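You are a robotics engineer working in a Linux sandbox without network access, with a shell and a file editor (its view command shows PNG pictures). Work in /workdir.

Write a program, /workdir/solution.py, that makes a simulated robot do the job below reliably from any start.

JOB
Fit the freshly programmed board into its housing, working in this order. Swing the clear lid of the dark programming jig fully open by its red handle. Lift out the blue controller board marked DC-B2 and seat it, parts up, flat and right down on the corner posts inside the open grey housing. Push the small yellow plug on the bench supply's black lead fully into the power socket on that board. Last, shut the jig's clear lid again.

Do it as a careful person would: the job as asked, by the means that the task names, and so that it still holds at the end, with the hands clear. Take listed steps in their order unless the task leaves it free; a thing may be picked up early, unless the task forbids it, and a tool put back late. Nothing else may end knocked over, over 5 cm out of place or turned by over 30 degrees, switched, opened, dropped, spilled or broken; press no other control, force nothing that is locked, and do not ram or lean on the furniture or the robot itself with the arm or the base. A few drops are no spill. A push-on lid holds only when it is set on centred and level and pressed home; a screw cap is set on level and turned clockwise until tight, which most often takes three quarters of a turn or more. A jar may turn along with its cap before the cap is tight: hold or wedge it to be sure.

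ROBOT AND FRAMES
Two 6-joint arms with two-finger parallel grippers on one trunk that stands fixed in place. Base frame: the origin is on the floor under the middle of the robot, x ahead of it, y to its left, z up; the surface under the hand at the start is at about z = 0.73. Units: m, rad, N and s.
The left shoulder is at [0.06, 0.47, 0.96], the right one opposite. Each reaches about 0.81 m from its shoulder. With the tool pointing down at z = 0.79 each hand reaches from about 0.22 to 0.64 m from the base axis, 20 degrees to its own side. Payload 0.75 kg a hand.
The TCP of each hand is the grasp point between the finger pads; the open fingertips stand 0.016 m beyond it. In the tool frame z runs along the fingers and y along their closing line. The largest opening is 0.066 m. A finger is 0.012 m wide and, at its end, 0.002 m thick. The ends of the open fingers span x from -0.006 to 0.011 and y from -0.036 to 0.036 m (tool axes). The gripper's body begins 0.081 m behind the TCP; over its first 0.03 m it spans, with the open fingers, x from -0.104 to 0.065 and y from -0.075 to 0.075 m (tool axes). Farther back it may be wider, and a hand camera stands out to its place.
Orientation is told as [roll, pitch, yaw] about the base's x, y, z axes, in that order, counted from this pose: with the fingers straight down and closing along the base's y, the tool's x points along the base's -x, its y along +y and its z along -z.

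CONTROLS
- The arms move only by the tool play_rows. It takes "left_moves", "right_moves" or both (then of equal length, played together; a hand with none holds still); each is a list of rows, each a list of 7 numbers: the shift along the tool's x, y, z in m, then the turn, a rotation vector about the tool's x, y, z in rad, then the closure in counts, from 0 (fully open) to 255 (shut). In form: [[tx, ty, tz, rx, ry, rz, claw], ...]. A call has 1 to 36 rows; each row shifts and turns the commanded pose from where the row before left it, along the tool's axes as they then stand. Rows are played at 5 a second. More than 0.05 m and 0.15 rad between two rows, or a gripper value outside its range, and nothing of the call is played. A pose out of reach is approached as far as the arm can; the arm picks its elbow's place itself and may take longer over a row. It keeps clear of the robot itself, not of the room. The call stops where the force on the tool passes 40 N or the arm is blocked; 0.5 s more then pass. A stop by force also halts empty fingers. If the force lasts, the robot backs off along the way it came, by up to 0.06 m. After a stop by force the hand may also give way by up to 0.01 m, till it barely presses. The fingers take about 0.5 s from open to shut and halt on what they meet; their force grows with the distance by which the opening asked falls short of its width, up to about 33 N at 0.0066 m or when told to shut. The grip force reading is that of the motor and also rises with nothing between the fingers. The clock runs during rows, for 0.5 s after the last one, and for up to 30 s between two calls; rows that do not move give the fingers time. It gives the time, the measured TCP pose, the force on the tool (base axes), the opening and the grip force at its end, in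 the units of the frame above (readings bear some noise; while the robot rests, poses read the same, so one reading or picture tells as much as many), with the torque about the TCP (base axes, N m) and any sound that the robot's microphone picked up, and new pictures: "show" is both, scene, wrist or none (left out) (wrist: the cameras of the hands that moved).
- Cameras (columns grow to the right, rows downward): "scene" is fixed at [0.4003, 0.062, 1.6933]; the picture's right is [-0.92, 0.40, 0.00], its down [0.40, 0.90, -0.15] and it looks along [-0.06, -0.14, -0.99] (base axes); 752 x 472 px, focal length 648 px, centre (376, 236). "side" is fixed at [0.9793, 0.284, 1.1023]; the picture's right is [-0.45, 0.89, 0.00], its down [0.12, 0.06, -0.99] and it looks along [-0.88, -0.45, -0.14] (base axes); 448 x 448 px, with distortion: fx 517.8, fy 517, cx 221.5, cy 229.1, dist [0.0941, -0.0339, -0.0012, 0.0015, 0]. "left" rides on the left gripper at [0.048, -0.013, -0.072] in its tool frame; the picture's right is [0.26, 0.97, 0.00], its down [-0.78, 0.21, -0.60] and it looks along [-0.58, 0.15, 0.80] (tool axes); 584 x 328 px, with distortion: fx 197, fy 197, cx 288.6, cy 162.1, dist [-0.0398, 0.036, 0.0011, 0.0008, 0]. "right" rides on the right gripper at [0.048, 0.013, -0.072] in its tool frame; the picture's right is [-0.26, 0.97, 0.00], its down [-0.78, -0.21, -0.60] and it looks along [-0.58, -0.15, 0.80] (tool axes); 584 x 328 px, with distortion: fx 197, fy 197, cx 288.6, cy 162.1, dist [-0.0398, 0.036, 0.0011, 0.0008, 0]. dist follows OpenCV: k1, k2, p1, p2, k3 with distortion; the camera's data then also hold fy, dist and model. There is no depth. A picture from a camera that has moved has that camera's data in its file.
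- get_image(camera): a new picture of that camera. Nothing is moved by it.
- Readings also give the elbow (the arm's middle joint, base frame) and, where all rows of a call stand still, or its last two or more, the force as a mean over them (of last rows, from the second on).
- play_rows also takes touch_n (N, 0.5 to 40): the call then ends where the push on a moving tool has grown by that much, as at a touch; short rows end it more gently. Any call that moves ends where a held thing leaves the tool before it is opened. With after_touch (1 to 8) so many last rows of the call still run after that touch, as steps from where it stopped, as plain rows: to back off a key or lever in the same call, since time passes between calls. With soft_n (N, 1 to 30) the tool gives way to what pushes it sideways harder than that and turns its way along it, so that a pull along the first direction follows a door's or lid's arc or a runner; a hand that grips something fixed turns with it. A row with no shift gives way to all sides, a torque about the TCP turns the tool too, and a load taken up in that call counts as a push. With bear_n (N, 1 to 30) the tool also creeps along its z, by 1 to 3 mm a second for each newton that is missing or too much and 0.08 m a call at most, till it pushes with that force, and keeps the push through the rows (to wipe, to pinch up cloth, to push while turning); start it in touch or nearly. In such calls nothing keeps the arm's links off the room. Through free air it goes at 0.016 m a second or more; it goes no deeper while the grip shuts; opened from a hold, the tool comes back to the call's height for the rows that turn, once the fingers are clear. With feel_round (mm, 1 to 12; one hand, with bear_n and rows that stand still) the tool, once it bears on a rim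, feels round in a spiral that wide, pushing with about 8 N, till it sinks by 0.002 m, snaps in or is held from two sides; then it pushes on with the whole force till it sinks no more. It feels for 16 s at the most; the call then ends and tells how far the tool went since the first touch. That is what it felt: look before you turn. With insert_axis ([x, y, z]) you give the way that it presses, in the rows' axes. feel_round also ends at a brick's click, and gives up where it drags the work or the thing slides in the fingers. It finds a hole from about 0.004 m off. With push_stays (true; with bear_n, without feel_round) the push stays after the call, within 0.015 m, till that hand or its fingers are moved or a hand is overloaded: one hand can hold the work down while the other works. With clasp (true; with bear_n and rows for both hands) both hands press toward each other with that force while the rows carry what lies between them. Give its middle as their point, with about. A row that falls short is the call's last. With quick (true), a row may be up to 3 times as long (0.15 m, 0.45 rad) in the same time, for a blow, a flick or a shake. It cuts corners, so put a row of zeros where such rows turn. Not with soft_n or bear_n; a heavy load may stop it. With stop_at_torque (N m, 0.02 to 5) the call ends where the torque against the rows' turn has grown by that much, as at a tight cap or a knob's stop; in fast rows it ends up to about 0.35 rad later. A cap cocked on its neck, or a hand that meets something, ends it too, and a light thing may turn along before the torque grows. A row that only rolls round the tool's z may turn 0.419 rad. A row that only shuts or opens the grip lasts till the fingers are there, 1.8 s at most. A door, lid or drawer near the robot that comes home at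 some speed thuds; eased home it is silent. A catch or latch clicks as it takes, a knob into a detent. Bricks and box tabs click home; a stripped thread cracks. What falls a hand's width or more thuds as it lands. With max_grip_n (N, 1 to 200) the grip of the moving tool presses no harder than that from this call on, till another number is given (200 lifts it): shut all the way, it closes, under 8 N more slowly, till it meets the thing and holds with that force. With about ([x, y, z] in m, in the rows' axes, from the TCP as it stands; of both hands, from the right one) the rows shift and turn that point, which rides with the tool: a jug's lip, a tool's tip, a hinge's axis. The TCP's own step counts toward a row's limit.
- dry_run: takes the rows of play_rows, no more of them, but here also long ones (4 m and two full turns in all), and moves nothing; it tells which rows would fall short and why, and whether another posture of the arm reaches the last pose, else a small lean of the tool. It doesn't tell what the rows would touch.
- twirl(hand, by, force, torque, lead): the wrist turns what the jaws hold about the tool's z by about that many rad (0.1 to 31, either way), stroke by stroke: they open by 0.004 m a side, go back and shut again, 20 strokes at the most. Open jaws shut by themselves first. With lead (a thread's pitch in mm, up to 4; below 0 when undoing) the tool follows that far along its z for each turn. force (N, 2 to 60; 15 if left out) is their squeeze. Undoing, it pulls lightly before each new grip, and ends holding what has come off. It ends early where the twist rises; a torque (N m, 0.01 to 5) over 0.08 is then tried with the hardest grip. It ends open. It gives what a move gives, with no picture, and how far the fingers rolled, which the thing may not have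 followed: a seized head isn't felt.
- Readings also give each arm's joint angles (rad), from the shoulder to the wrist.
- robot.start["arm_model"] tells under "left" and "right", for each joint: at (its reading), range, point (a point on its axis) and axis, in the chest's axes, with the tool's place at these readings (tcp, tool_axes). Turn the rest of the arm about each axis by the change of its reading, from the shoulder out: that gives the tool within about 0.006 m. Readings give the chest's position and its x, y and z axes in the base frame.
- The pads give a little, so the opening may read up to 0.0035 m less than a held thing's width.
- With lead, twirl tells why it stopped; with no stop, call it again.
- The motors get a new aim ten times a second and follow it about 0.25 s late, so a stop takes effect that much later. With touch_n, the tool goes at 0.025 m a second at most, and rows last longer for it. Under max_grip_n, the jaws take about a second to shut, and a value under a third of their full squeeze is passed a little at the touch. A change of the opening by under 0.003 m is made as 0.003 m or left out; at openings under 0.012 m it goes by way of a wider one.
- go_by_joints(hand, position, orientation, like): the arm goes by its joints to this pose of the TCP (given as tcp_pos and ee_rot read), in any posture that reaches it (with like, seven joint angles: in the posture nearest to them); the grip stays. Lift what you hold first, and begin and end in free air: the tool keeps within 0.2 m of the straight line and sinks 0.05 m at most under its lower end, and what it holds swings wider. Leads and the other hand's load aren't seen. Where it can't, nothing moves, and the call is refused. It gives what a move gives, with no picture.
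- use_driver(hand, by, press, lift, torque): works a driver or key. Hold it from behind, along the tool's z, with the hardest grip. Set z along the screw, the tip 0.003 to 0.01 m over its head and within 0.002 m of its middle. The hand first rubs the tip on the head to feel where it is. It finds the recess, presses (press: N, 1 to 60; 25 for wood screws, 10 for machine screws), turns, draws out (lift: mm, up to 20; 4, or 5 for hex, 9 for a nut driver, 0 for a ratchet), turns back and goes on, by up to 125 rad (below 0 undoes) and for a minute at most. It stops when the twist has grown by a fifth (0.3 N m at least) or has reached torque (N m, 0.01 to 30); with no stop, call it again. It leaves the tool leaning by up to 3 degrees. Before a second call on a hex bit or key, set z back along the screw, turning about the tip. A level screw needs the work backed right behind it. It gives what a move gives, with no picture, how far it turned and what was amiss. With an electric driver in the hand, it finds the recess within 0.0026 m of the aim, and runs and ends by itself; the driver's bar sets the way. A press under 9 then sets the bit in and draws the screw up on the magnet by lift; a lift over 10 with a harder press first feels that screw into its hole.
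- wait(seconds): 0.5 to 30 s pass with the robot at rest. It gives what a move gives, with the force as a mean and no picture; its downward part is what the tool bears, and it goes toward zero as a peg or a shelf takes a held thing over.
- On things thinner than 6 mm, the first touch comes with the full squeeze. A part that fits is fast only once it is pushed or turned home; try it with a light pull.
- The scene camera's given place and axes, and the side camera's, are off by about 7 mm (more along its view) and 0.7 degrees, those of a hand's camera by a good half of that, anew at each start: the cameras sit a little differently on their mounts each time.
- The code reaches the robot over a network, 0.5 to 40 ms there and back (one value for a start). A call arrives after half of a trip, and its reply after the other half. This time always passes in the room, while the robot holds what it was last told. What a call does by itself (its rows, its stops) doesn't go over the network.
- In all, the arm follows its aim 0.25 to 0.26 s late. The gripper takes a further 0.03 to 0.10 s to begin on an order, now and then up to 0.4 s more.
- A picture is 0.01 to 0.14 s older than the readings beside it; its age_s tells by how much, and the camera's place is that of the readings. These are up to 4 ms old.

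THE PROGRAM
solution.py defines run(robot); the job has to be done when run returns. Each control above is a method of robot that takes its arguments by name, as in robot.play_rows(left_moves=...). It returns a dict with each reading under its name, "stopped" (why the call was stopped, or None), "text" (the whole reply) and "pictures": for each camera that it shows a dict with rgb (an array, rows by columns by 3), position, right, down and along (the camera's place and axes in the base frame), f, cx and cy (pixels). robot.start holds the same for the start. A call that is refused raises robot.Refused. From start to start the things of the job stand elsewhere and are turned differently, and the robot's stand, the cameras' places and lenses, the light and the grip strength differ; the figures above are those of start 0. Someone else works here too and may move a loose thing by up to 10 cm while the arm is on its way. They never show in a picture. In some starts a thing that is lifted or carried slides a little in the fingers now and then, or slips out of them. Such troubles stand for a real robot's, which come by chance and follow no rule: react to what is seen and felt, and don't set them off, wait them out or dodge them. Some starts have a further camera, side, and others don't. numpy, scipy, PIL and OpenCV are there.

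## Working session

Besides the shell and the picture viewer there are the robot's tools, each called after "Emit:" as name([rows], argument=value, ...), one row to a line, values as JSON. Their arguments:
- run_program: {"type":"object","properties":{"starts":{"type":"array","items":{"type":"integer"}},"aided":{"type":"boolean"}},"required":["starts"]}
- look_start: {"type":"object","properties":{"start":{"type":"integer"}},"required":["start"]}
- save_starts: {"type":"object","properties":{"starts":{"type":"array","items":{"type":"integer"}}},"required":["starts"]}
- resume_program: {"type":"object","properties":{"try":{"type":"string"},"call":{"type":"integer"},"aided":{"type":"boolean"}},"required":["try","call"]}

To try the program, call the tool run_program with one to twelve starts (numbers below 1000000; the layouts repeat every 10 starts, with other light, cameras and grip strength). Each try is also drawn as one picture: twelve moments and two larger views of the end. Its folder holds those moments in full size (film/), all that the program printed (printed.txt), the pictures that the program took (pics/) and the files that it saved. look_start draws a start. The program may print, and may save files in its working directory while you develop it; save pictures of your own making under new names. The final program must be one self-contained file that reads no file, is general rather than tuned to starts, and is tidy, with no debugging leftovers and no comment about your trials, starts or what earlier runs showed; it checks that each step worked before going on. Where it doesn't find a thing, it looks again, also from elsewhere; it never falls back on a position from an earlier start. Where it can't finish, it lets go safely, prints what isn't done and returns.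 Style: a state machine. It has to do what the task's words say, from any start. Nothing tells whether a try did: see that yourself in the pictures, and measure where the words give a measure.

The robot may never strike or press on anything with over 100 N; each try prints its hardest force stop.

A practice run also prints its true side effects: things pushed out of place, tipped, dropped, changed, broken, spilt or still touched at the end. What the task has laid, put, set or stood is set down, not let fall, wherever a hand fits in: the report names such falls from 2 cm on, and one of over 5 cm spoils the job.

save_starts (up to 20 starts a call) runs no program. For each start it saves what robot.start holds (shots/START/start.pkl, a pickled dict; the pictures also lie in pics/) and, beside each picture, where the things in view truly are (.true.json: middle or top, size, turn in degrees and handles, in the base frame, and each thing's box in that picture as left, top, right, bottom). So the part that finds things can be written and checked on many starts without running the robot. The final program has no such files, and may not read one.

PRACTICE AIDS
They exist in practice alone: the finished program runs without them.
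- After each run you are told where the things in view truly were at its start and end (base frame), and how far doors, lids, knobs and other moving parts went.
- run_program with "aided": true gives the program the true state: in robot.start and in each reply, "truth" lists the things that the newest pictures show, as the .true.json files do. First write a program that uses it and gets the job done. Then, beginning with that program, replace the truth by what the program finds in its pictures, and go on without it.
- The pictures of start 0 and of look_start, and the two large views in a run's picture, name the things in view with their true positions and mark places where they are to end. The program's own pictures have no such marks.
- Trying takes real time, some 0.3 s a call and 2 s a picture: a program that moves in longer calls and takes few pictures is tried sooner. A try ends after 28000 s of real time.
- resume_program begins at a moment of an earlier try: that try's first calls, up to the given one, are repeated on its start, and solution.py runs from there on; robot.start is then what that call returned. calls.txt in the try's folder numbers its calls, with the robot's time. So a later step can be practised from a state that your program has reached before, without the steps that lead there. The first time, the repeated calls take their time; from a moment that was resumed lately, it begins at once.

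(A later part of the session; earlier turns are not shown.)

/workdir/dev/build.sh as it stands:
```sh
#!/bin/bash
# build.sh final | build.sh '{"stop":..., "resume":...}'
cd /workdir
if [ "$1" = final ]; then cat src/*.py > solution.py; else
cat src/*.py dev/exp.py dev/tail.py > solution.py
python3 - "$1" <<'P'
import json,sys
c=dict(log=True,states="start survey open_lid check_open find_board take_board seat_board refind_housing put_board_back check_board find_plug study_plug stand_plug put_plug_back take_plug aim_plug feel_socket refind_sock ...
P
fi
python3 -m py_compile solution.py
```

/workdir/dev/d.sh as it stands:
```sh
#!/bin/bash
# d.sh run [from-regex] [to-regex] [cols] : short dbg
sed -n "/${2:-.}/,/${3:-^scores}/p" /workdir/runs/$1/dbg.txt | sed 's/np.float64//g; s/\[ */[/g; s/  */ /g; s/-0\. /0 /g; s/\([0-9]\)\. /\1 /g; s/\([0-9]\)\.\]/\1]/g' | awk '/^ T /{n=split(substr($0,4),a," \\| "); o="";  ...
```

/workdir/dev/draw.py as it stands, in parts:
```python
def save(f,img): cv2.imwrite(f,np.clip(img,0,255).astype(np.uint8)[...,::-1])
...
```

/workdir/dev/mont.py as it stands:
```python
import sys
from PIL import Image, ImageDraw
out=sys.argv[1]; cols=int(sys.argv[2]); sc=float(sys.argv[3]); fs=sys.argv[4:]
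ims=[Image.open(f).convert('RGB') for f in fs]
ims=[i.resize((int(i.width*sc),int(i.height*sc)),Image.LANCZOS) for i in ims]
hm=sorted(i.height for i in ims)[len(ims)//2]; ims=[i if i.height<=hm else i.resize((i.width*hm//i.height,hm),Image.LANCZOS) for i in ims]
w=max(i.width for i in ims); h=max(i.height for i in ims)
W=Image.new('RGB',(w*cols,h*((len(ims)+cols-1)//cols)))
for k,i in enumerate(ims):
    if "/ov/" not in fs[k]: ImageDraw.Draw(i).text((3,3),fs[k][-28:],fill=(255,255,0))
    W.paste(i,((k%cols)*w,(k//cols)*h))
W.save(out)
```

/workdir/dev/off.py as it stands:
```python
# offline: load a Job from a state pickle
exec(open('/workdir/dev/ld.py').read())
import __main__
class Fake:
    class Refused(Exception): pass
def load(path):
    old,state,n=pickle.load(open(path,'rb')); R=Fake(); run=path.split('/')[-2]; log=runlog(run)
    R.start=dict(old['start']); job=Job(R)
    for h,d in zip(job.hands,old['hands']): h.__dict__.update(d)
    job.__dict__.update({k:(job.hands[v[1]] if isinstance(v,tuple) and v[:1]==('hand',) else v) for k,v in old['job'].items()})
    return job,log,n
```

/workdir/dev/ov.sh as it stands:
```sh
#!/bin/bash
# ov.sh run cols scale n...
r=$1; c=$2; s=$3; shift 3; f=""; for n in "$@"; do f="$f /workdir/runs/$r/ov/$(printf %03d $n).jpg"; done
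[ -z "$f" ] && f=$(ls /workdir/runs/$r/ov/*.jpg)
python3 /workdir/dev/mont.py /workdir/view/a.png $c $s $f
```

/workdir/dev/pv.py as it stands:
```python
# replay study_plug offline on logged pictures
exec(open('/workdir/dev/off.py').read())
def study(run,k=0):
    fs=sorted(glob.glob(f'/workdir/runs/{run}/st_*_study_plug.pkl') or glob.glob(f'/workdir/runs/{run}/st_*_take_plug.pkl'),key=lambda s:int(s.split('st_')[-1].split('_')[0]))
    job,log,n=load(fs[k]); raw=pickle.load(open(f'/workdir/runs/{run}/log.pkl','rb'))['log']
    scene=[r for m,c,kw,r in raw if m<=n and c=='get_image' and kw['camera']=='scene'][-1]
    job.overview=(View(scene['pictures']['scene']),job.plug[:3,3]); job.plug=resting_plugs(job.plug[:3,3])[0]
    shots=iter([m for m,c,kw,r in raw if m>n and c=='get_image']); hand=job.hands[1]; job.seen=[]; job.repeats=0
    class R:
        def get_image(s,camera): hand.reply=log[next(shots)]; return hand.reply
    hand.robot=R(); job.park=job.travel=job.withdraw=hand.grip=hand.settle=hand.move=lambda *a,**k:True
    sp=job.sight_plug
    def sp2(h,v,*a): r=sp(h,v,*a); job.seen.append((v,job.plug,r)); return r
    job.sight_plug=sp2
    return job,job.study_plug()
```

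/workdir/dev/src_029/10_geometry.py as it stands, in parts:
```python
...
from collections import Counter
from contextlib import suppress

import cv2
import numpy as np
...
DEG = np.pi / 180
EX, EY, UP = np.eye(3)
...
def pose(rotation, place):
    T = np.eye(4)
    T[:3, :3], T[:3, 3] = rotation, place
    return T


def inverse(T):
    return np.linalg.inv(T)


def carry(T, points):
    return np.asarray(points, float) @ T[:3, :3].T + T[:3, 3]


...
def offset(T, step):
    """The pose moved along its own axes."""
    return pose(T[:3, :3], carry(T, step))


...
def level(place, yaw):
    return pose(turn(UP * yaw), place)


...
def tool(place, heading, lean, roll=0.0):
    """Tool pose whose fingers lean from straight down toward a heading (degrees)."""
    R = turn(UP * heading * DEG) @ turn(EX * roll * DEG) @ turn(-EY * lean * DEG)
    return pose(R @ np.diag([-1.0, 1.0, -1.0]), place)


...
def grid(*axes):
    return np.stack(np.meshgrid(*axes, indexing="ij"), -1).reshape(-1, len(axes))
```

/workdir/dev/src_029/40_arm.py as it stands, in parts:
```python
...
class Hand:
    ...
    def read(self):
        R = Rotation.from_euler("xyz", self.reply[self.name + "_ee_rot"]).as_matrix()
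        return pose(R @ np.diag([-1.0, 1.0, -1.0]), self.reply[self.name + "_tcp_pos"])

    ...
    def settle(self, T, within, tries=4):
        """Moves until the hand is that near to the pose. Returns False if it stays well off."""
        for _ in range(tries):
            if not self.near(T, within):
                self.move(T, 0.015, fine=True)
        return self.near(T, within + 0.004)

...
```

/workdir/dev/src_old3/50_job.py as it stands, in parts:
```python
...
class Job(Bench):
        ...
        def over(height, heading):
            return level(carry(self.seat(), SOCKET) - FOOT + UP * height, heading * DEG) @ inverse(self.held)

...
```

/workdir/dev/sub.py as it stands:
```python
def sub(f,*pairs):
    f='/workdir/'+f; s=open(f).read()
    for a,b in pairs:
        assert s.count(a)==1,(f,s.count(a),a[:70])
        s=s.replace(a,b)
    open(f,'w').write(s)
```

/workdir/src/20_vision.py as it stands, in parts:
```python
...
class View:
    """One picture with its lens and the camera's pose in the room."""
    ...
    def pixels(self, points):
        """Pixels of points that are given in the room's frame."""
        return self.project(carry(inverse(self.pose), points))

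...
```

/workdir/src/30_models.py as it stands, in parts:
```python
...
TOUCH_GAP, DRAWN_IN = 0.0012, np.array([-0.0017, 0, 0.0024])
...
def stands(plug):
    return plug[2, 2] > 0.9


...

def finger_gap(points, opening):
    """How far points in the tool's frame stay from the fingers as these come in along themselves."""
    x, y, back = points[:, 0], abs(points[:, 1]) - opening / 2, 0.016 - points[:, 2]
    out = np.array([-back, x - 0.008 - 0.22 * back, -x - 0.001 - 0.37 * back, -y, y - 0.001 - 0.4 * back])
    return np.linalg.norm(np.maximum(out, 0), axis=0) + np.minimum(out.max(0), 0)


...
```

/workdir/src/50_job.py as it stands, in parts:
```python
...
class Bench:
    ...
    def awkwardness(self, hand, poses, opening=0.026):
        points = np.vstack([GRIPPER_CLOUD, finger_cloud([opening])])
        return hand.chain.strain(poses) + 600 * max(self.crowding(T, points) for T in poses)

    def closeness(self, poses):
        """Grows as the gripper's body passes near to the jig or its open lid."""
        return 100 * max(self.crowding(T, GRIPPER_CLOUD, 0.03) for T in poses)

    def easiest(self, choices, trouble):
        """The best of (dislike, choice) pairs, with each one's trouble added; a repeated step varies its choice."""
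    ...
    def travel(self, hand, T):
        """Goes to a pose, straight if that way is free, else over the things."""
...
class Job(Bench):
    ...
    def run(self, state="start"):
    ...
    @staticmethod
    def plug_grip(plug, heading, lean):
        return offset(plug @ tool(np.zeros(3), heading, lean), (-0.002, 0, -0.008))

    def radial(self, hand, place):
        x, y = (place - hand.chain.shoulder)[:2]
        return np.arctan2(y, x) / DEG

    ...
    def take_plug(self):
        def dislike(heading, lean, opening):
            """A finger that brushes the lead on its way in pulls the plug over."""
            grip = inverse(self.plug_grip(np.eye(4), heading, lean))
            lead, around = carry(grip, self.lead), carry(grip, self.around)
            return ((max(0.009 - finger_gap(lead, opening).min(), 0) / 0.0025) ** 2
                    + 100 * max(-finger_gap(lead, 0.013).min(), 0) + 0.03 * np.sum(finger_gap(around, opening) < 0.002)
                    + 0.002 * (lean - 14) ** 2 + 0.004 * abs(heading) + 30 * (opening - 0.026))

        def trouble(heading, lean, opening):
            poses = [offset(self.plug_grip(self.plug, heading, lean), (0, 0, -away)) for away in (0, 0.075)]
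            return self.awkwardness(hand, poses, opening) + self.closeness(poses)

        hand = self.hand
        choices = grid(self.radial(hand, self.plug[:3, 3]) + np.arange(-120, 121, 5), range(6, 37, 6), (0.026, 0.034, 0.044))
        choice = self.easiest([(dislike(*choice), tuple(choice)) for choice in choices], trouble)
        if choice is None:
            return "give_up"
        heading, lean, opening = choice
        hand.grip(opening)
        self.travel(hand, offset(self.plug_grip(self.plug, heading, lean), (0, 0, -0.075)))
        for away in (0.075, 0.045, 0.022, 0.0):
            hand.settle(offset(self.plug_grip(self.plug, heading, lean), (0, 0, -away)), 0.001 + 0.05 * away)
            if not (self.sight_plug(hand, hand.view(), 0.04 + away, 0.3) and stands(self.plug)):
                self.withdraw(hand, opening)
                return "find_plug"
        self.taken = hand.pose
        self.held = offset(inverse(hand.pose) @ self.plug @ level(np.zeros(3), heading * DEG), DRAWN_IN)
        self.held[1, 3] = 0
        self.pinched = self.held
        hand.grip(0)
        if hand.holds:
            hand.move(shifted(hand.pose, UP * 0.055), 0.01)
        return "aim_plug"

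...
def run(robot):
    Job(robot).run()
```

View /workdir/runs/030_start85/film/10_304s.png

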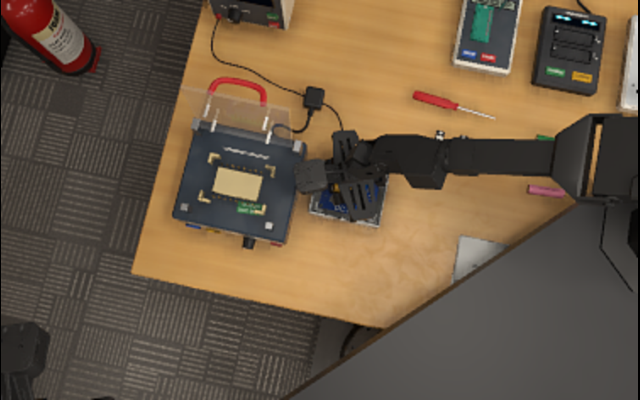

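```bash
cd /workdir && cat dev/draw.py | head -40; cat > /tmp/a.py <<'E'
exec(open('/workdir/dev/off.py').read())
np.set_printoptions(precision=0,suppress=True,linewidth=200)
job,log,n=load('/workdir/runs/030_start85/st_111_aim_plug.pkl')
hand=job.hands[1]; ims=[]
for k in (105,109,114):
    hand.reply=log[k]; v=View(log[k]['pictures']['right']); v.pose=hand.pose@hand.mount
    im=cv2.resize((255*(v.rgb/255)**0.6).astype(np.uint8),None,fx=3,fy=3,interpolation=cv2.INTER_CUBIC)
    P=job.plug[:3,3] if k<110 else (hand.pose@job.held)[:3,3]
    for p in v.pixels(P+job.lead): cv2.circle(im,tuple(int(c) for c in p*3+1),3,(255,0,0),-1)
    for side in(-1,1):
        for x0,s in((0.008,0.22),(-0.001,-0.37)):
            pts=np.array([(x0+s*b,side*hand.opening/2,0.016-b) for b in np.arange(0,0.066,0.005)])
            for p in v.pixels(carry(hand.pose,pts)): cv2.circle(im,tuple(int(c) for c in p*3+1),3,(0,255,255) if s>0 else (0,255,0),-1)
    ims.append(im[200:,520:1220])
from PIL import Image
Image.fromarray(np.hstack(ims)).save('view/a.png')
E
python3 /tmp/a.py
```

```text
def save(f,img): cv2.imwrite(f,np.clip(img,0,255).astype(np.uint8)[...,::-1])
def overlay(V,items,k=2,g=0.8,crop=None,text=''):
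    im=cv2.resize((255*(np.clip(V.rgb,0,255)/255)**g).astype(np.uint8),None,fx=k,fy=k,interpolation=cv2.INTER_CUBIC)
    for sh,M,*fr in items:
        if fr: V.free=fr[0].astype(np.float32)
        rows=sh.visible(V,M)
        if not len(rows): continue
        px,ac,m=edge_profiles(V,rows,M,2); ok=m[:,2:5].max(1)
        for p,o in zip(px,ok): cv2.circle(im,tuple(int(v) for v in np.round(((p+.5)*k-.5)*4)),4,(0,255,0) if o>1 else (255,255,0) if o>.5 else (255,0,255),-1,cv2.LINE_AA,2)
    if crop is not None: x0,y0,x1,y1=[max(int(c*k),0) for c in crop]; im=im[y0:y1,x0:x1].copy()
    cv2.putText(im,text,(4,18),0,.65,(0,255,255),2,cv2.LINE_AA)
    return im
```

View /workdir/view/a.png

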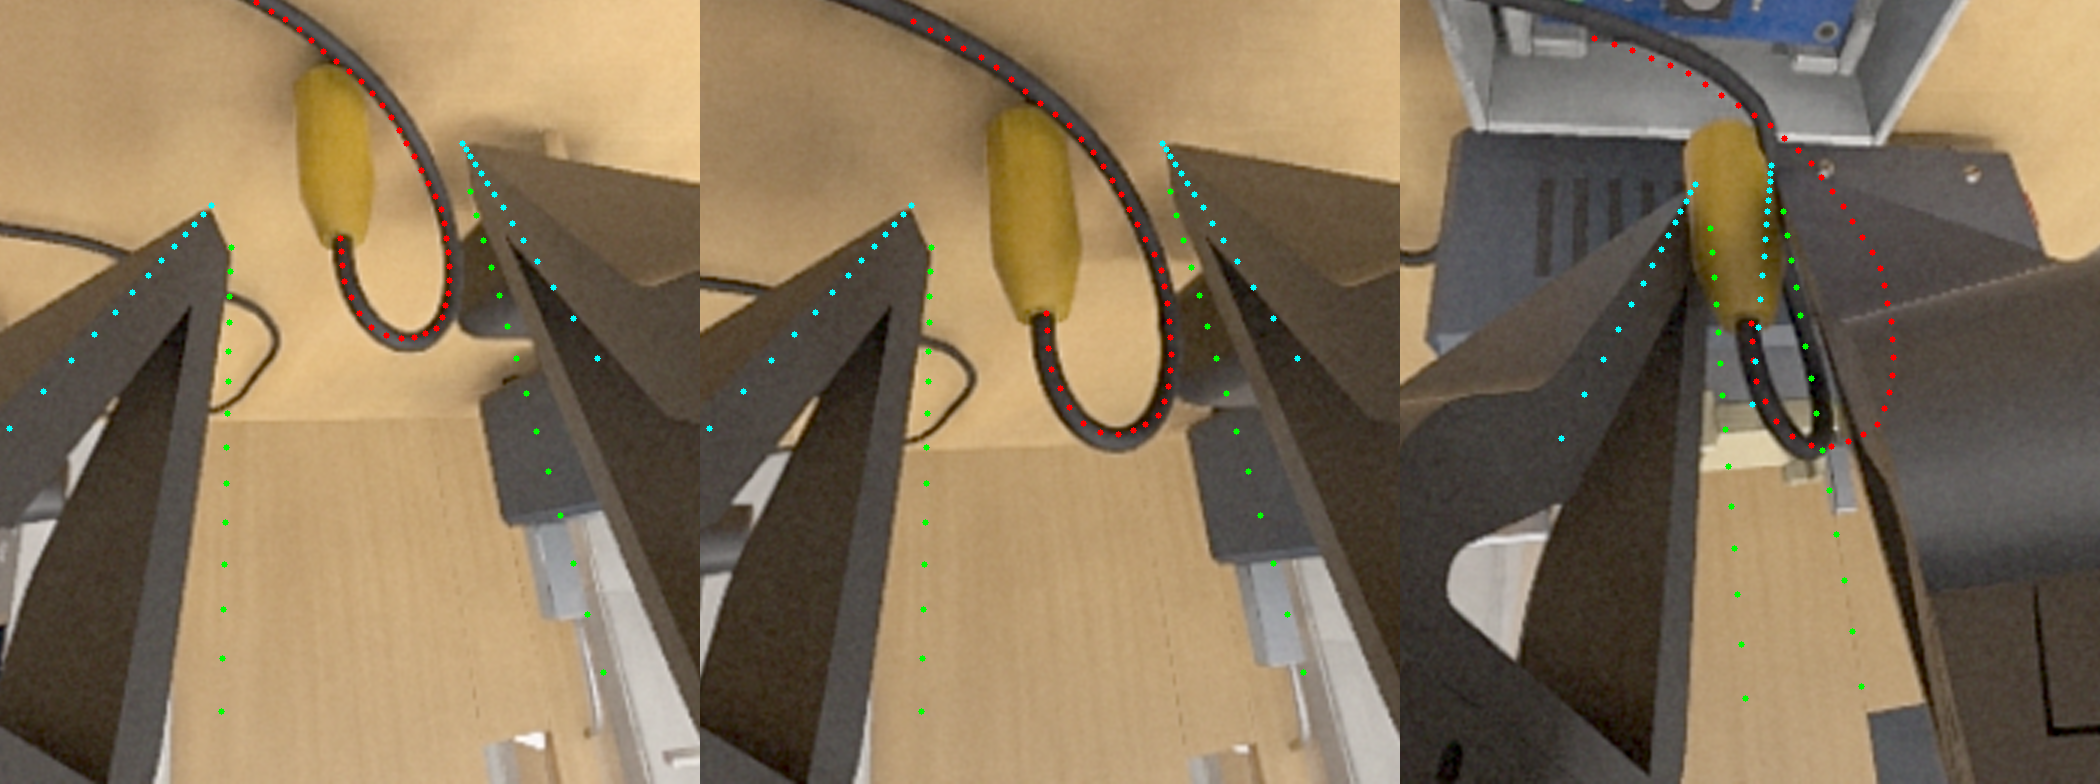

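```bash
cd /workdir && cat > /tmp/a.py <<'E'
exec(open('/workdir/dev/off.py').read())
np.set_printoptions(precision=0,suppress=True,linewidth=220)
job,log,n=load('/workdir/runs/030_start85/st_111_aim_plug.pkl')
hand=job.hands[1]; hand.reply=log[109]
p=carry(inverse(hand.pose),job.plug[:3,3]+job.lead); print(carry(inverse(hand.pose),job.plug[:3,3])*1e3)
print((p[3:36]*1e3).T); print(np.min([finger_gap(p,o) for o in np.arange(.013,.044,.002)],0)[3:36]*1e3)
for h,l,o in((48,36,.026),(58,30,.026),(57,36,.026),(70,36,.026),(45,36,.02),(40,42,.02),(30,48,.02),(-30,30,.044)):
    p=carry(inverse(job.plug_grip(np.eye(4),h,l)),job.lead); print(h,l,o); print(finger_gap(p,o)[3:36]*1e3);  print(np.min([finger_gap(p,o) for o in np.arange(.013,o,.001)],0)[3:36]*1e3)
E
python3 /tmp/a.py
```

```text
[ 3. -1.  7.]
[[ -8. -10. -12. -14. -17. -18. -20. -21. -22. -22. -22. -22. -21. -19. -18. -16. -14. -12. -10.  -8.  -5.  -3.  -0.   3.   6.   8.  11.  13.  16.  18.  21.  23.  26.]
 [ -1.  -0.   0.   2.   4.   6.   8.  10.  12.  13.  15.  15.  16.  17.  17.  17.  18.  18.  17.  16.  15.  15.  14.  13.  12.  11.   9.   8.   6.   4.   2.   1.  -1.]
 [-14. -16. -18. -19. -20. -19. -18. -16. -14. -11.  -8.  -5.  -3.   0.   3.   5.   7.  10.  11.  13.  15.  16.  17.  18.  18.  18.  19.  19.  20.  20.  20.  20.  19.]]
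[ 5.  6.  6.  5.  4.  5.  7.  9. 10. 11. 12. 13. 13. 13. 12. 11. 10.  9.  7.  6.  4.  2.  1.  2.  2.  3.  5.  7.  9. 12. 15. 17. 20.]
48 36 0.026
[12. 13. 12. 10.  8.  7.  6.  6.  7.  6.  6.  6.  5.  5.  4.  4.  5.  5.  5.  4.  4.  3.  2.  0.  3.  6.  8. 11. 14. 17. 18. 18. 18.]
[ 6.  6.  6.  5.  5.  5.  6.  6.  7.  6.  6.  6.  5.  5.  5.  5.  5.  6.  5.  5.  4.  3.  2.  1.  3.  5.  7.  9. 11. 13. 15. 16. 17.]
58 30 0.026
[12. 13. 12. 10.  8.  6.  5.  6.  6.  7.  7.  7.  7.  7.  6.  6.  5.  6.  5.  4.  4.  3.  2.  1.  1.  4.  7. 10. 13. 16. 19. 19. 19.]
[ 6.  6.  5.  3.  2.  3.  4.  6.  6.  7.  7.  7.  7.  7.  7.  6.  6.  6.  5.  5.  4.  4.  3.  1.  1.  3.  6.  8. 10. 12. 15. 16. 18.]
57 36 0.026
[12. 13. 12. 11.  9.  8.  8.  9.  9.  9.  9.  9.  9.  8.  7.  7.  6.  6.  5.  5.  4.  3.  2.  1.  1.  4.  7. 10. 13. 16. 19. 19. 19.]
[ 6.  6.  6.  5.  6.  7.  8.  9.  9.  9.  9.  9.  9.  8.  8.  7.  6.  6.  6.  5.  4.  4.  3.  1.  1.  4.  6.  8. 10. 13. 15. 16. 18.]
70 36 0.026
[13. 13. 12. 11. 10. 10. 11. 12. 13. 14. 14. 14. 14. 13. 12. 11. 10.  9.  7.  6.  4.  3.  2.  2.  2.  3.  6.  9. 12. 15. 18. 20. 21.]
[ 6.  6.  6.  6.  7.  9. 10. 12. 13. 14. 14. 14. 14. 13. 12. 11. 10.  9.  8.  6.  4.  3.  3.  2.  2.  3.  5.  7. 10. 12. 15. 17. 19.]
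45 36 0.02
[ 9. 10.  9.  7.  6.  5.  5.  6.  6.  5.  5.  5.  5.  6.  6.  7.  7.  8.  8.  7.  6.  6.  4.  3.  3.  5.  7. 10. 13. 15. 16. 16. 17.]
[ 6.  6.  6.  5.  4.  5.  5.  6.  6.  5.  5.  5.  5.  6.  6.  7.  7.  8.  8.  7.  6.  6.  4.  3.  3.  5.  7.  9. 11. 14. 14. 15. 17.]
40 42 0.02
[10. 11. 10.  9.  8.  8.  7.  8.  7.  7.  6.  5.  5.  6.  6.  7.  7.  8.  7.  7.  6.  5.  3.  3.  4.  6.  8. 11. 14. 16. 16. 16. 17.]
[ 6.  8.  7.  7.  7.  7.  7.  8.  7.  7.  6.  5.  5.  6.  6.  7.  7.  8.  7.  7.  6.  5.  3.  3.  4.  6.  8. 10. 12. 14. 14. 15. 17.]
30 48 0.02
[11. 12. 12. 11. 10.  9.  9.  8.  7.  6.  5.  4.  4.  4.  5.  6.  6.  6.  6.  5.  4.  3.  2.  3.  5.  7. 10. 12. 15. 15. 15. 15. 16.]
[ 8.  9. 10. 10. 10.  9.  9.  8.  7.  6.  5.  4.  4.  4.  5.  6.  6.  6.  6.  5.  4.  3.  2.  3.  5.  7.  9. 11. 13. 14. 14. 15. 16.]
-30 30 0.044
[21. 21. 22. 21. 20. 19. 17. 16. 15. 14. 13. 13. 12. 12. 12. 13. 14. 15. 16. 17. 19. 20. 21. 23. 23. 22. 20. 19. 18. 17. 17. 17. 17.]
[ 6.  6.  6.  5.  4.  3.  2.  0. -1. -2. -2. -3. -3. -3. -1.  1.  3.  5.  7.  7.  8.  9. 10. 11. 11. 10.  9.  9.  9. 10. 11. 12. 14.]
```

```bash
cd /workdir && dev/d.sh 025_start65 '== aim_plug' '== check_plug' | grep -v 'at \[' | head -30; ls runs/025_start65/ov | tr '\n' ' '; ls runs/021_start35/ov | tr '\n' ' '; grep SEQ runs/021_start35/dbg.txt
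```

```text
== aim_plug 115 lid 95
 choice [0] 0.00 0.0s
 T | brd 410,-83,747 y-135 t0 | hou 410,-85,746 y-135 t0 | jig 527,70,788 y-136 t0 | lid 95.0 | plg 431,-63,808 y73 t12
 agree r [405.9 -97 743 ] y45.6 t0.0 twist [0.9 -0.6 2.8] shift [-6.8 -7.8 2.1]
 plugerr [0.9 -1 0 ] foot [-1.7 0.5 36.5] tilt 3/12 held [0.4 -0.1 0.4]
 T | plg 433,-62,788 y72 t9
 agree r [405.9 -97 743 ] y45.6 t0.0 twist [0.7 -0.5 3 ] shift [-7.4 -7.1 2 ]
 plugerr [0.1 -0.3 0 ] foot [0.9 0.2 16.5] tilt 0/9 held [0.5 -0.1 0.4]
 T | plg 432,-63,780 y72 t9
 agree r [405.9 -97 743 ] y45.6 t0.0 twist [0.3 -0.6 2.8] shift [-7.7 -6.2 1.9]
 plugerr [-0.1 0 0 ] foot [-0.6 0.8 8.5] tilt 1/9 held [0.2 -0.1 0.6]
== feel_socket 129 lid 95
== aim_plug 130 lid 95
 choice [0] 0.02 0.0s
 T | plg 432,-65,805 y72 t9
 agree r [405.9 -97 743 ] y45.6 t0.0 twist [0.9 -0.2 2.9] shift [-6.6 -7.7 1.8]
 plugerr [1.1 -0.8 0.4] foot [-1.4 -2.1 33.9] tilt 0/9 held [0.1 0 0.1]
 T | plg 432,-61,786 y72 t9
 agree r [405.9 -97 743 ] y45.6 t0.0 twist [0.5 -0.5 2.9] shift [-7.7 -6.3 1.9]
 plugerr [0.2 -0.6 0.4] foot [0.8 1.4 14.9] tilt 0/9 held [0.1 -0.1 0 ]
 T | plg 432,-64,778 y72 t9
 agree r [405.9 -97 743 ] y45.6 t0.0 twist [0.1 -0.4 2.7] shift [-7.6 -5.7 1.7]
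 plugerr [-0.2 0.9 0.5] foot [-0.7 0.8 7 ] tilt 1/9 held [-0.1 0 0.1]
== feel_socket 141 lid 95
== push_plug 141 lid 95
== aim_plug 150 lid 95
 choice [10] 0.00 0.0s
 T | hou 410,-84,746 y-135 t0 | plg 433,-65,809 y81 t3
 agree r [405.9 -97 743 ] y45.6 t0.0 twist [0.2 -0.7 2.6] shift [-6.9 -7.6 1.5]
 plugerr [4.6 -1.6 -2.1] foot [2.6 -6.1 35.7] tilt 3/3 held [4.2 -0.2 0.8]
000.jpg 003.jpg 004.jpg 006.jpg 016.jpg 019.jpg 021.jpg 048.jpg 049.jpg 051.jpg 052.jpg 056.jpg 059.jpg 063.jpg 066.jpg 070.jpg 072.jpg 074.jpg 079.jpg 084.jpg 095.jpg 097.jpg 099.jpg 101.jpg 103.jpg 105.jpg 108.jpg 110.jpg 112.jpg 120.jpg 125.jpg 127.jpg 132.jpg 134.jpg 136.jpg 152.jpg 154.jpg 156.jpg 164.jpg 166.jpg 168.jpg 182.jpg 184.jpg 186.jpg 189.jpg 191.jpg 193.jpg 210.jpg 000.jpg 003.jpg 004.jpg 006.jpg 016.jpg 018.jpg 020.jpg 045.jpg 046.jpg 048.jpg 049.jpg 053.jpg 057.jpg 061.jpg 064.jpg 068.jpg 070.jpg 072.jpg 075.jpg 078.jpg 089.jpg 091.jpg 093.jpg 095.jpg 097.jpg 099.jpg 103.jpg 105.jpg 107.jpg 117.jpg 118.jpg 120.jpg 121.jpg 123.jpg 124.jpg 126.jpg 127.jpg 140.jpg 142.jpg 144.jpg 147.jpg 149.jpg 151.jpg 167.jpg SEQ start@0 survey@0 open_lid@4 check_open@40 take_board@46 seat_board@63 check_board@86 find_plug@91 take_plug@93 aim_plug@113 push_plug@131 check_plug@136 shut_lid@142 check_shut@164 finish@167
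```

```bash
cd /workdir && dev/ov.sh 025_start65 2 1 112 120 127 156
```

```text
(no output)
```

View /workdir/view/a.png

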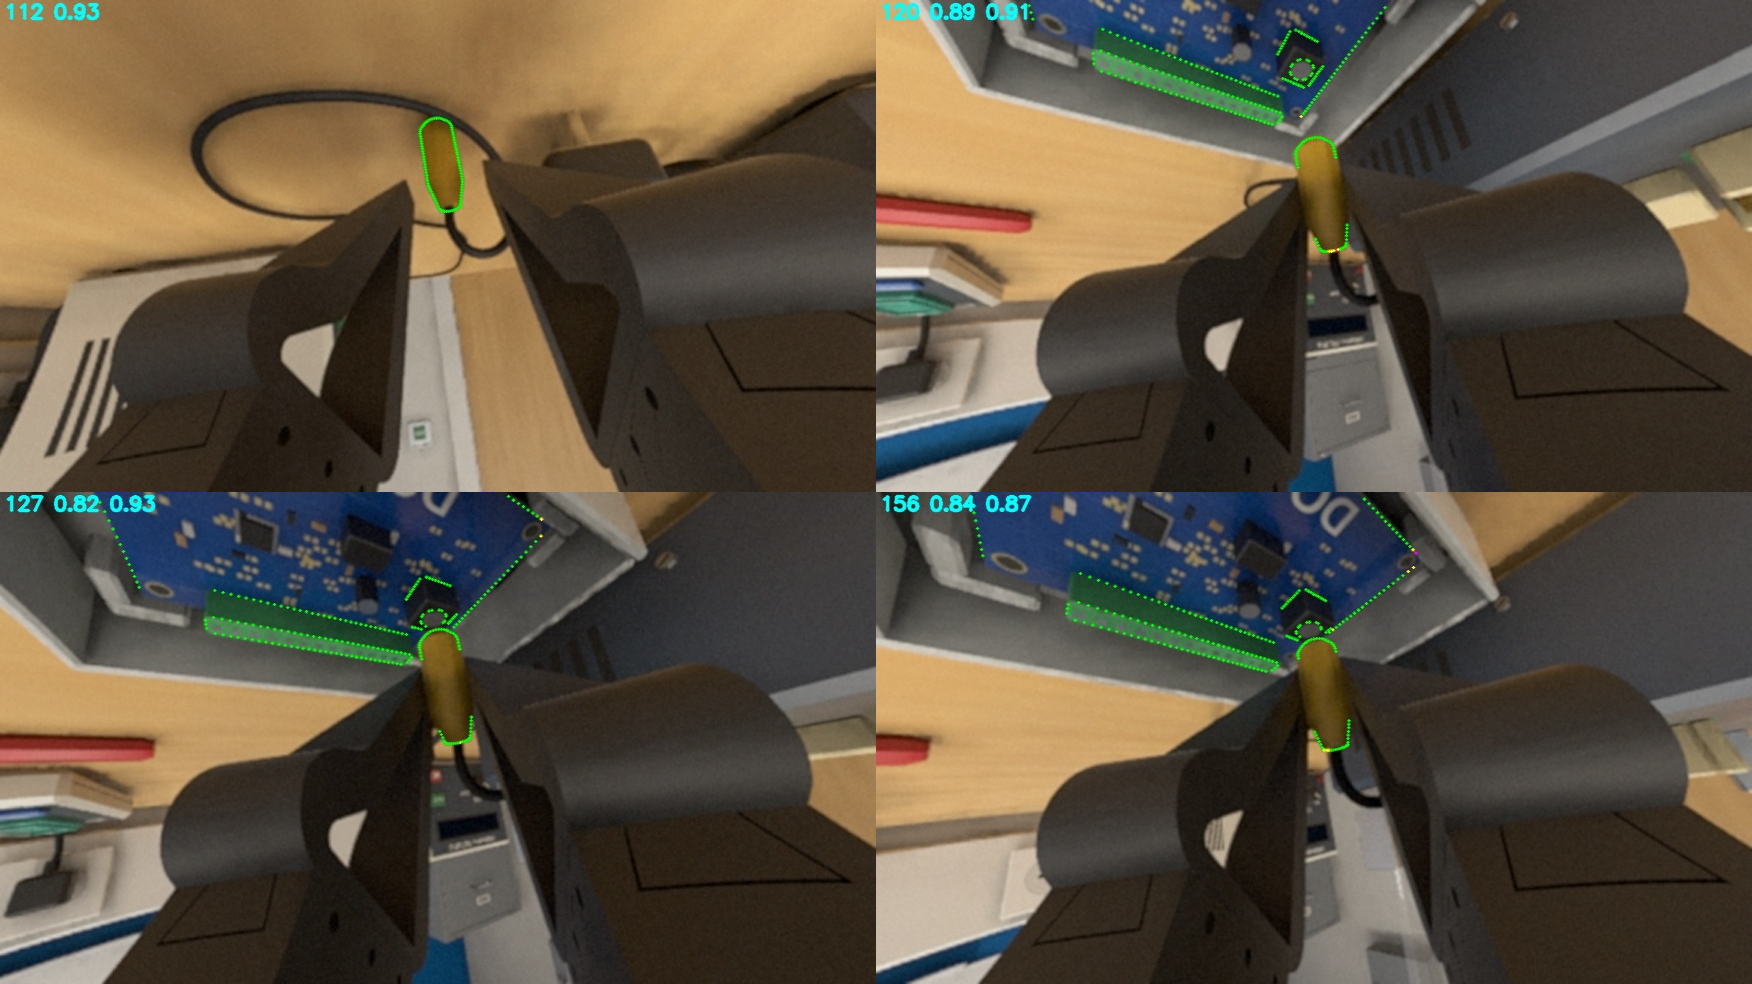

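```bash
cd /workdir && cat /tmp/t.py; ls -d runs/02[3-9]* runs/030* | tr '\n' ' '
```

```text
exec(open('dev/pv.py').read()); import time
ref=pickle.load(open('dev/leadref.pkl','rb'))
runs=[r.split('/')[1] for r in sorted(glob.glob('runs/02[589]_*')) if glob.glob(r+'/st_*_take_plug.pkl')]
for run in sorted(runs,key=lambda r:r[-1]):
    t0=time.time(); job,st=study(run); e=job.easiest; C=[]
    job.easiest=lambda c,t:(C.append((r:=e(c,t),[d for d,x in c if x==r][0],t(*r))),r)[1]
    l=ref[run[-1]]; dev=np.linalg.norm(job.lead[:31,None]-l,axis=2).min(1).max()*1e3; p=job.plug
    st2=job.take_plug() if st=='take_plug' else ''
    (h,le,op),d,t=C[0]; G=job.plug_grip(np.eye(4),h,le)
    ad=job.jig@level([-0.092,-0.193,0],0); box=carry(ad,grid(np.linspace(-.018,.018,10),np.linspace(-.02,.02,10),np.linspace(0,.043,10)))
    print(run[2:].replace('_start',' '),st,st2,''.join('x' if not r else 'S' if stands(T) else 'L' for v,T,r in job.seen),f'dev {dev:.0f} n{len(job.around)} | {h:.0f},{le:.0f},{op*1e3:.0f} d{d:.1f} t{t:.1f} gap {finger_gap(carry(inverse(G),l),op).min()*1e3-1.5:.1f} shut {finger_gap(carry(inverse(G),l),.013).min()*1e3-1.5:.1f} adapter {finger_gap(carry(inverse(p@G),box),op).min()*1e3:.0f} {time.time()-t0:.0f}s')
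runs/023_start50 runs/023_start52 runs/023_start53 runs/023_start54 runs/023_start56 runs/023_start57 runs/023_start58 runs/023_start59 runs/024_start0 runs/025_start53 runs/025_start54 runs/025_start59 runs/025_start61 runs/025_start65 runs/025_start66 runs/026_start54 runs/026_start63 runs/026_start71 runs/026_start76 runs/027_start54 runs/027_start63 runs/027_start71 runs/027_start76 runs/028_start0 runs/028_start33 runs/028_start4 runs/028_start72 runs/028_start77 runs/028_start78 runs/029_start72 runs/029_start77 runs/029_start80 runs/029_start83 runs/029_start85 runs/029_start86 runs/030_start80 runs/030_start83 runs/030_start85 
```

```bash
cd /workdir && cat > /tmp/e.py <<'E'
exec(open('dev/sub.py').read())
sub('src/30_models.py',('''def finger_gap(points, opening):
    """How far points in the tool's frame stay from the fingers as these come in along themselves."""
    x, y, back = points[:, 0], abs(points[:, 1]) - opening / 2, 0.016 - points[:, 2]
    out = np.array([-back, x - 0.008 - 0.22 * back, -x - 0.001 - 0.37 * back, -y, y - 0.001 - 0.4 * back])
    return np.linalg.norm(np.maximum(out, 0), axis=0) + np.minimum(out.max(0), 0)
''','''def finger_gap(points, opening, shut_to):
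    """How far points in the tool's frame stay from fingers that come in along themselves and then shut so far."""
    x, y, back = points[:, 0], abs(points[:, 1]), 0.016 - points[:, 2]
    out = np.array([-back, x - 0.008 - 0.22 * back, -x - 0.001 - 0.37 * back,
                    shut_to / 2 - y, y - opening / 2 - 0.001 - 0.4 * back])
    return np.linalg.norm(np.maximum(out, 0), axis=0) + np.minimum(out.max(0), 0)
'''))
sub('src/50_job.py',('''    def plug_grip(plug, heading, lean):
        return offset(plug @ tool(np.zeros(3), heading, lean), (-0.002, 0, -0.008))
''','''    def plug_grip(plug, heading, lean, high, away=0.0):
        return offset(plug @ tool(UP * high, heading, lean), (-0.002, 0, -0.008 - away))
'''),('''        def dislike(heading, lean, opening):
            """A finger that brushes the lead on its way in pulls the plug over."""
            grip = inverse(self.plug_grip(np.eye(4), heading, lean))
            lead, around = carry(grip, self.lead), carry(grip, self.around)
            return ((max(0.009 - finger_gap(lead, opening).min(), 0) / 0.0025) ** 2
                    + 100 * max(-finger_gap(lead, 0.013).min(), 0) + 0.03 * np.sum(finger_gap(around, opening) < 0.002)
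                    + 0.002 * (lean - 14) ** 2 + 0.004 * abs(heading) + 30 * (opening - 0.026))

        def trouble(heading, lean, opening):
            poses = [offset(self.plug_grip(self.plug, heading, lean), (0, 0, -away)) for away in (0, 0.075)]
            return self.awkwardness(hand, poses, opening) + self.closeness(poses)

        hand = self.hand
        choices = grid(self.radial(hand, self.plug[:3, 3]) + np.arange(-120, 121, 5), range(6, 37, 6), (0.026, 0.034, 0.044))
        choice = self.easiest([(dislike(*choice), tuple(choice)) for choice in choices], trouble)
        if choice is None:
            return "give_up"
        heading, lean, opening = choice
        hand.grip(opening)
        self.travel(hand, offset(self.plug_grip(self.plug, heading, lean), (0, 0, -0.075)))
        for away in (0.075, 0.045, 0.022, 0.0):
            hand.settle(offset(self.plug_grip(self.plug, heading, lean), (0, 0, -away)), 0.001 + 0.05 * away)
''','''        def dislike(opening, heading, lean, high):
            """A finger that brushes the lead on its way in pulls the plug over; one that shuts on it traps it."""
            grip = inverse(self.plug_grip(np.eye(4), heading, lean, high))
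            lead, around = carry(grip, self.lead), carry(grip, self.around)
            return ((max(0.009 - finger_gap(lead, opening, opening).min(), 0) / 0.0025) ** 2
                    + (max(0.005 - finger_gap(lead, opening, 0.013).min(), 0) / 0.003) ** 2
                    + 0.03 * np.sum(finger_gap(around, opening, opening) < 0.002)
                    + 0.002 * (lean - 14) ** 2 + 0.004 * abs(heading) + 30 * abs(opening - 0.028) + 150 * high)

        def trouble(opening, *grip):
            poses = [self.plug_grip(self.plug, *grip, away) for away in (0, 0.075)]
            return self.awkwardness(hand, poses, opening) + self.closeness(poses)

        hand = self.hand
        choices = grid((0.022, 0.028, 0.035, 0.044), self.radial(hand, self.plug[:3, 3]) + np.arange(-120, 121, 5),
                       range(6, 37, 6), (0, 0.0025, 0.005))
        choice = self.easiest([(dislike(*choice), tuple(choice)) for choice in choices], trouble)
        if choice is None:
            return "give_up"
        opening, *grip = choice
        hand.grip(opening)
        self.travel(hand, self.plug_grip(self.plug, *grip, 0.075))
        for away in (0.075, 0.045, 0.022, 0.0):
            hand.settle(self.plug_grip(self.plug, *grip, away), 0.001 + 0.05 * away)
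'''),('level(np.zeros(3), heading * DEG), DRAWN_IN)','level(np.zeros(3), grip[0] * DEG), DRAWN_IN)'))
E
python3 /tmp/e.py; cat > dev/pt.py <<'E'
exec(open('dev/pv.py').read()); import time,sys
ref=pickle.load(open('dev/leadref.pkl','rb'))
runs=sys.argv[1:] or [r.split('/')[1] for r in sorted(glob.glob('runs/02[589]_*')+glob.glob('runs/03*')) if glob.glob(r+'/st_*_take_plug.pkl')]
class Stop(Exception): pass
def one(run):
    t0=time.time(); job,st=study(run); e=job.easiest; C=[]
    def ez(c,t):
        r=e(c,t); C.append((r,[d for d,x in c if x==r][0],t(*r))); raise Stop
    job.easiest=ez
    l=ref[run[-1]]; dev=np.linalg.norm(job.lead[:31,None]-l,axis=2).min(1).max()*1e3; p=job.plug
    try: job.take_plug()
    except Stop: pass
    (op,h,le,hi),d,t=C[0]; G=job.plug_grip(np.eye(4),h,le,hi)
    ad=job.jig@level([-0.092,-0.193,0],0); box=carry(ad,grid(np.linspace(-.018,.018,10),np.linspace(-.02,.02,10),np.linspace(0,.043,10)))
    return ' '.join([run[1:].replace('_start',' '),st,''.join('x' if not r else 'S' if stands(T) else 'L' for v,T,r in job.seen),f'dev {dev:.0f} n{len(job.around)} | {h:.0f},{le:.0f},{op*1e3:.0f},{hi*1e3} d{d:.1f} t{t:.1f} gap {finger_gap(carry(inverse(G),l),op,op).min()*1e3-1.5:.1f} shut {finger_gap(carry(inverse(G),l),op,.013).min()*1e3-1.5:.1f} adapter {finger_gap(carry(inverse(p@G),box),op,op).min()*1e3:.0f} {time.time()-t0:.0f}s'])
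from multiprocessing import Pool
for s in Pool(4).imap(one,sorted(runs,key=lambda r:r[-1])): print(s,flush=True)
E
nproc; OMP_NUM_THREADS=1 python3 dev/pt.py
```

```text
2
28 0 take_plug SS dev 4 n36 | -33,6,28,0.0 d0.3 t0.6 gap 10.9 shut 3.4 adapter 69 4s
29 80 take_plug SS dev 2 n81 | -13,18,22,0.0 d0.4 t0.0 gap 7.7 shut 3.7 adapter 89 3s
30 80 take_plug SS dev 2 n78 | -13,18,28,0.0 d0.2 t0.4 gap 10.6 shut 3.8 adapter 84 4s
25 61 take_plug SS dev 4 n109 | 120,18,28,0.0 d0.6 t0.0 gap 9.5 shut 2.1 adapter 98 3s
28 72 take_plug SS dev 2 n1285 | 12,12,28,0.0 d0.1 t0.0 gap 10.7 shut 3.5 adapter 26 3s
29 72 take_plug SS dev 2 n1271 | 12,12,28,0.0 d0.1 t0.0 gap 10.7 shut 3.4 adapter 26 3s
25 53 take_plug SS dev 8 n260 | 39,12,28,0.0 d0.2 t0.1 gap 2.7 shut 1.5 adapter 96 3s
28 33 take_plug SS dev 2 n271 | 32,6,35,2.5 d1.0 t0.0 gap 7.7 shut 1.8 adapter 88 3s
29 83 take_plug xS dev 14 n820 | 15,12,35,0.0 d0.6 t0.0 gap 8.9 shut -2.1 adapter 68 3s
30 83 take_plug SS dev 3 n200 | 40,12,35,0.0 d1.1 t0.0 gap 5.3 shut 1.2 adapter 80 3s
25 54 take_plug SS dev 4 n129 | 6,12,28,0.0 d0.1 t0.0 gap 10.1 shut 2.7 adapter 131 3s
28 4 take_plug SS dev 3 n213 | 6,12,28,0.0 d0.1 t0.0 gap 10.2 shut 2.7 adapter 129 3s
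25 65 take_plug SS dev 1 n1638 | 72,36,22,5.0 d2.8 t0.2 gap 5.2 shut 3.3 adapter 30 43s
29 85 take_plug SS dev 2 n1630 | 74,36,22,5.0 d2.4 t0.2 gap 5.3 shut 3.5 adapter 22 41s
30 85 take_plug SS dev 1 n1663 | 74,36,22,5.0 d2.7 t0.1 gap 5.3 shut 3.5 adapter 21 41s
25 66 take_plug SS dev 2 n100 | 5,12,28,0.0 d0.0 t0.0 gap 10.6 shut 3.1 adapter 69 3s
29 86 take_plug SS dev 3 n71 | 5,12,28,0.0 d0.0 t0.0 gap 10.5 shut 3.0 adapter 56 3s
28 77 take_plug LS dev 2 n149 | -6,18,28,0.0 d0.1 t0.0 gap 9.9 shut 3.2 adapter 111 4s
29 77 take_plug SS dev 3 n88 | -1,18,28,0.0 d0.0 t0.0 gap 8.9 shut 2.4 adapter 113 3s
28 78 take_plug SS dev 3 n76 | -49,12,28,0.0 d0.2 t0.0 gap 10.1 shut 3.1 adapter 110 3s
25 59 take_plug SS dev 5 n60 | -16,18,28,0.0 d0.1 t0.0 gap 11.0 shut 3.7 adapter 178 3s
```

```bash
cd /workdir && dev/ov.sh 030_start83 2 1 89 91 98 100; cat > /tmp/a.py <<'E'
exec(open('/workdir/dev/off.py').read())
np.set_printoptions(precision=0,suppress=True,linewidth=200)
job,log,n=load('/workdir/runs/030_start83/st_91_take_plug.pkl')
ref=pickle.load(open('dev/leadref.pkl','rb'))
print((job.lead[::2]*1e3).T); print((ref['3'][::2]*1e3).T); print((ref['1'][::2]*1e3).T)
E
python3 /tmp/a.py
```

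```text
[[  0.   0.   0.  -2.  -7. -13. -18. -21. -22. -21. -19. -18. -16. -13.  -8.  -4.   2.   7.  13.  19.  25.]
 [  0.  -1.  -3.  -7.  -9. -11. -11.  -9.  -8.  -7.  -5.  -3.  -1.   2.   5.   7.   8.   9.  11.  12.  13.]
 [ 15.  21.  26.  30.  31.  30.  26.  21.  16.  10.   4.  -1.  -6. -10. -14. -17. -19. -20. -21. -21. -22.]]
[[  0.   0.  -0.  -2.  -7. -12. -16. -19. -21. -21. -20. -18. -16. -12.  -8.  -3.   2.   8.  14.  20.  26.]
 [  0.  -0.  -2.  -5.  -8. -11. -11. -10.  -9.  -6.  -3.  -0.   2.   4.   6.   8.   9.  10.  11.  12.  13.]
 [ 15.  21.  26.  31.  32.  30.  25.  20.  15.  10.   4.  -1.  -6. -10. -13. -17. -19. -19. -19. -19. -18.]]
[[  0.  -1.  -2.  -4.  -8. -10. -11. -12. -10.  -8.  -5.  -2.   2.   7.  12.  17.  23.  28.  34.  40.  45.]
 [  0.  -1.  -1.   2.   7.  12.  15.  19.  21.  22.  23.  24.  23.  22.  20.  19.  17.  15.  12.  10.   9.]
 [ 15.  21.  27.  31.  32.  30.  26.  20.  15.  10.   5.  -0.  -5.  -8. -11. -13. -14. -14. -15. -15. -16.]]
```

View /workdir/view/a.png

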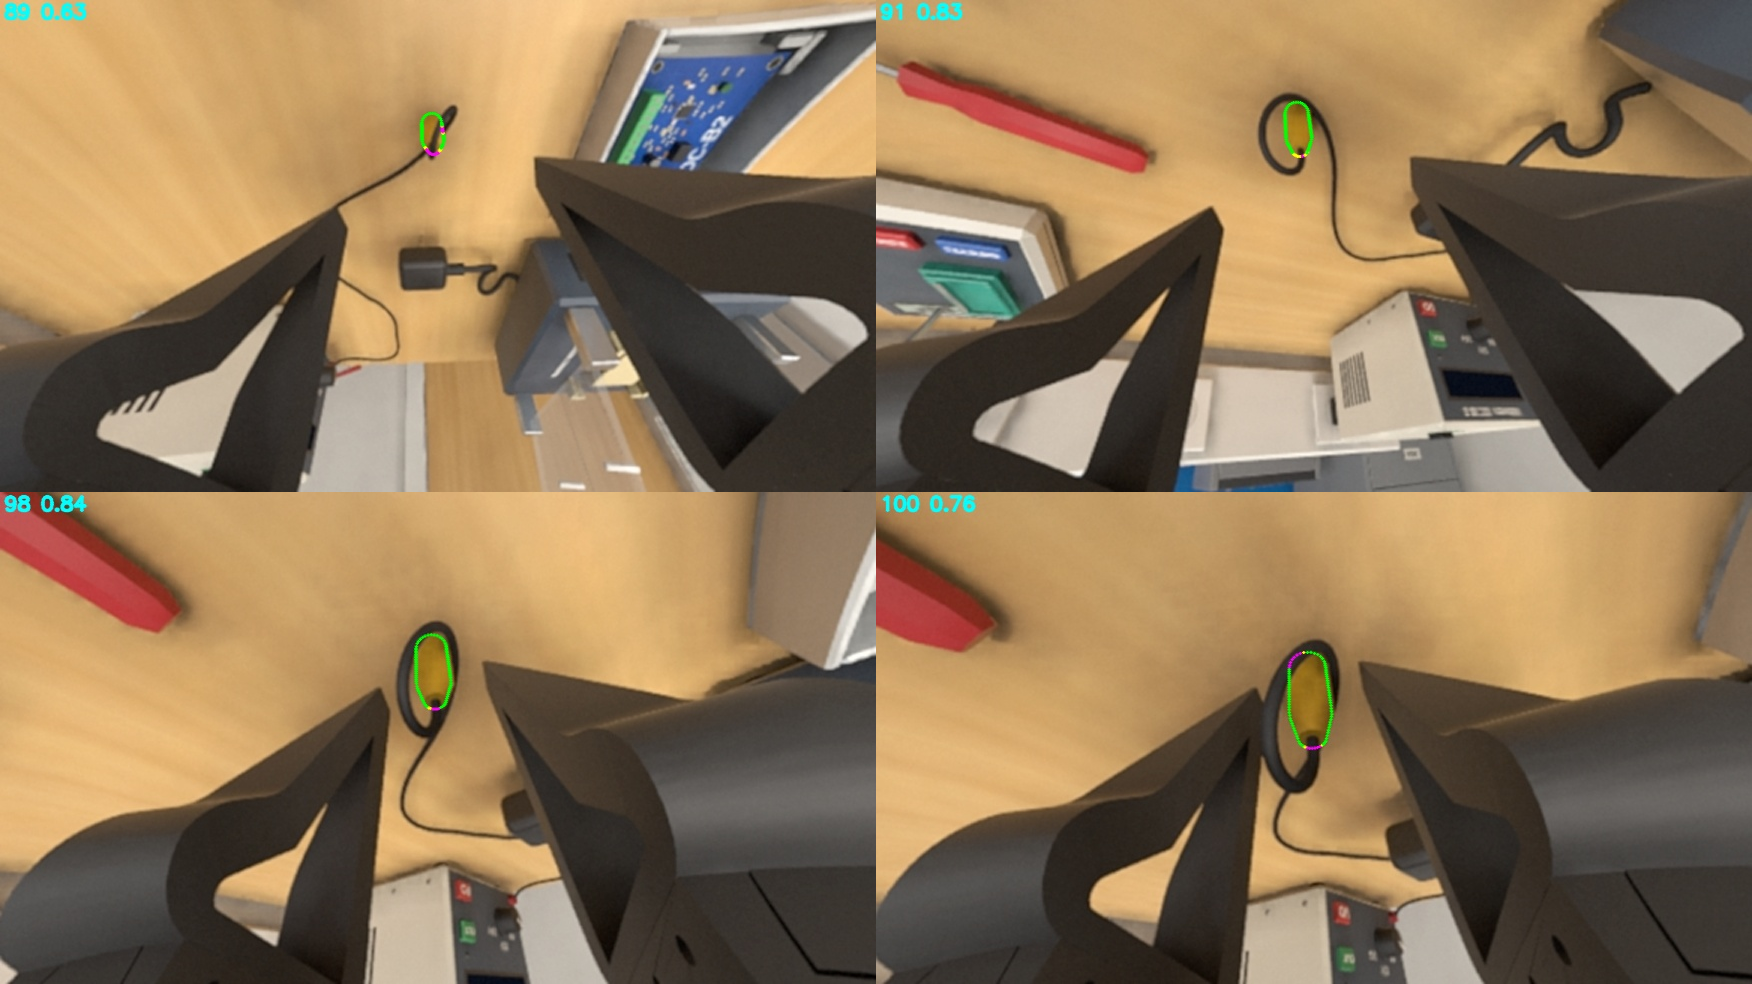

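```bash
cd /workdir && cat > /tmp/e.py <<'E'
exec(open('dev/sub.py').read())
sub('src/50_job.py',('''        def trouble(opening, *grip):
            poses = [self.plug_grip(self.plug, *grip, away) for away in (0, 0.075)]
            return self.awkwardness(hand, poses, opening) + self.closeness(poses)
''','''        @cache
        def trouble(heading, lean):
            poses = [self.plug_grip(self.plug, heading, lean, 0, away) for away in (0, 0.075)]
            return self.awkwardness(hand, poses, 0.035) + self.closeness(poses)
'''),('''        choice = self.easiest([(dislike(*choice), tuple(choice)) for choice in choices], trouble)
''','''        choice = self.easiest([(dislike(*choice), tuple(choice)) for choice in choices],
                              lambda _, heading, lean, high: trouble(heading, lean))
'''))
sub('src/10_geometry.py',('from contextlib import suppress\n','from contextlib import suppress\nfrom functools import cache\n'))
E
python3 /tmp/e.py; dev/build.sh '{"resume":"/workdir/runs/030_start85/st_89_find_plug.pkl","stop":"shut_lid"}'
```

```text
(no output)
```

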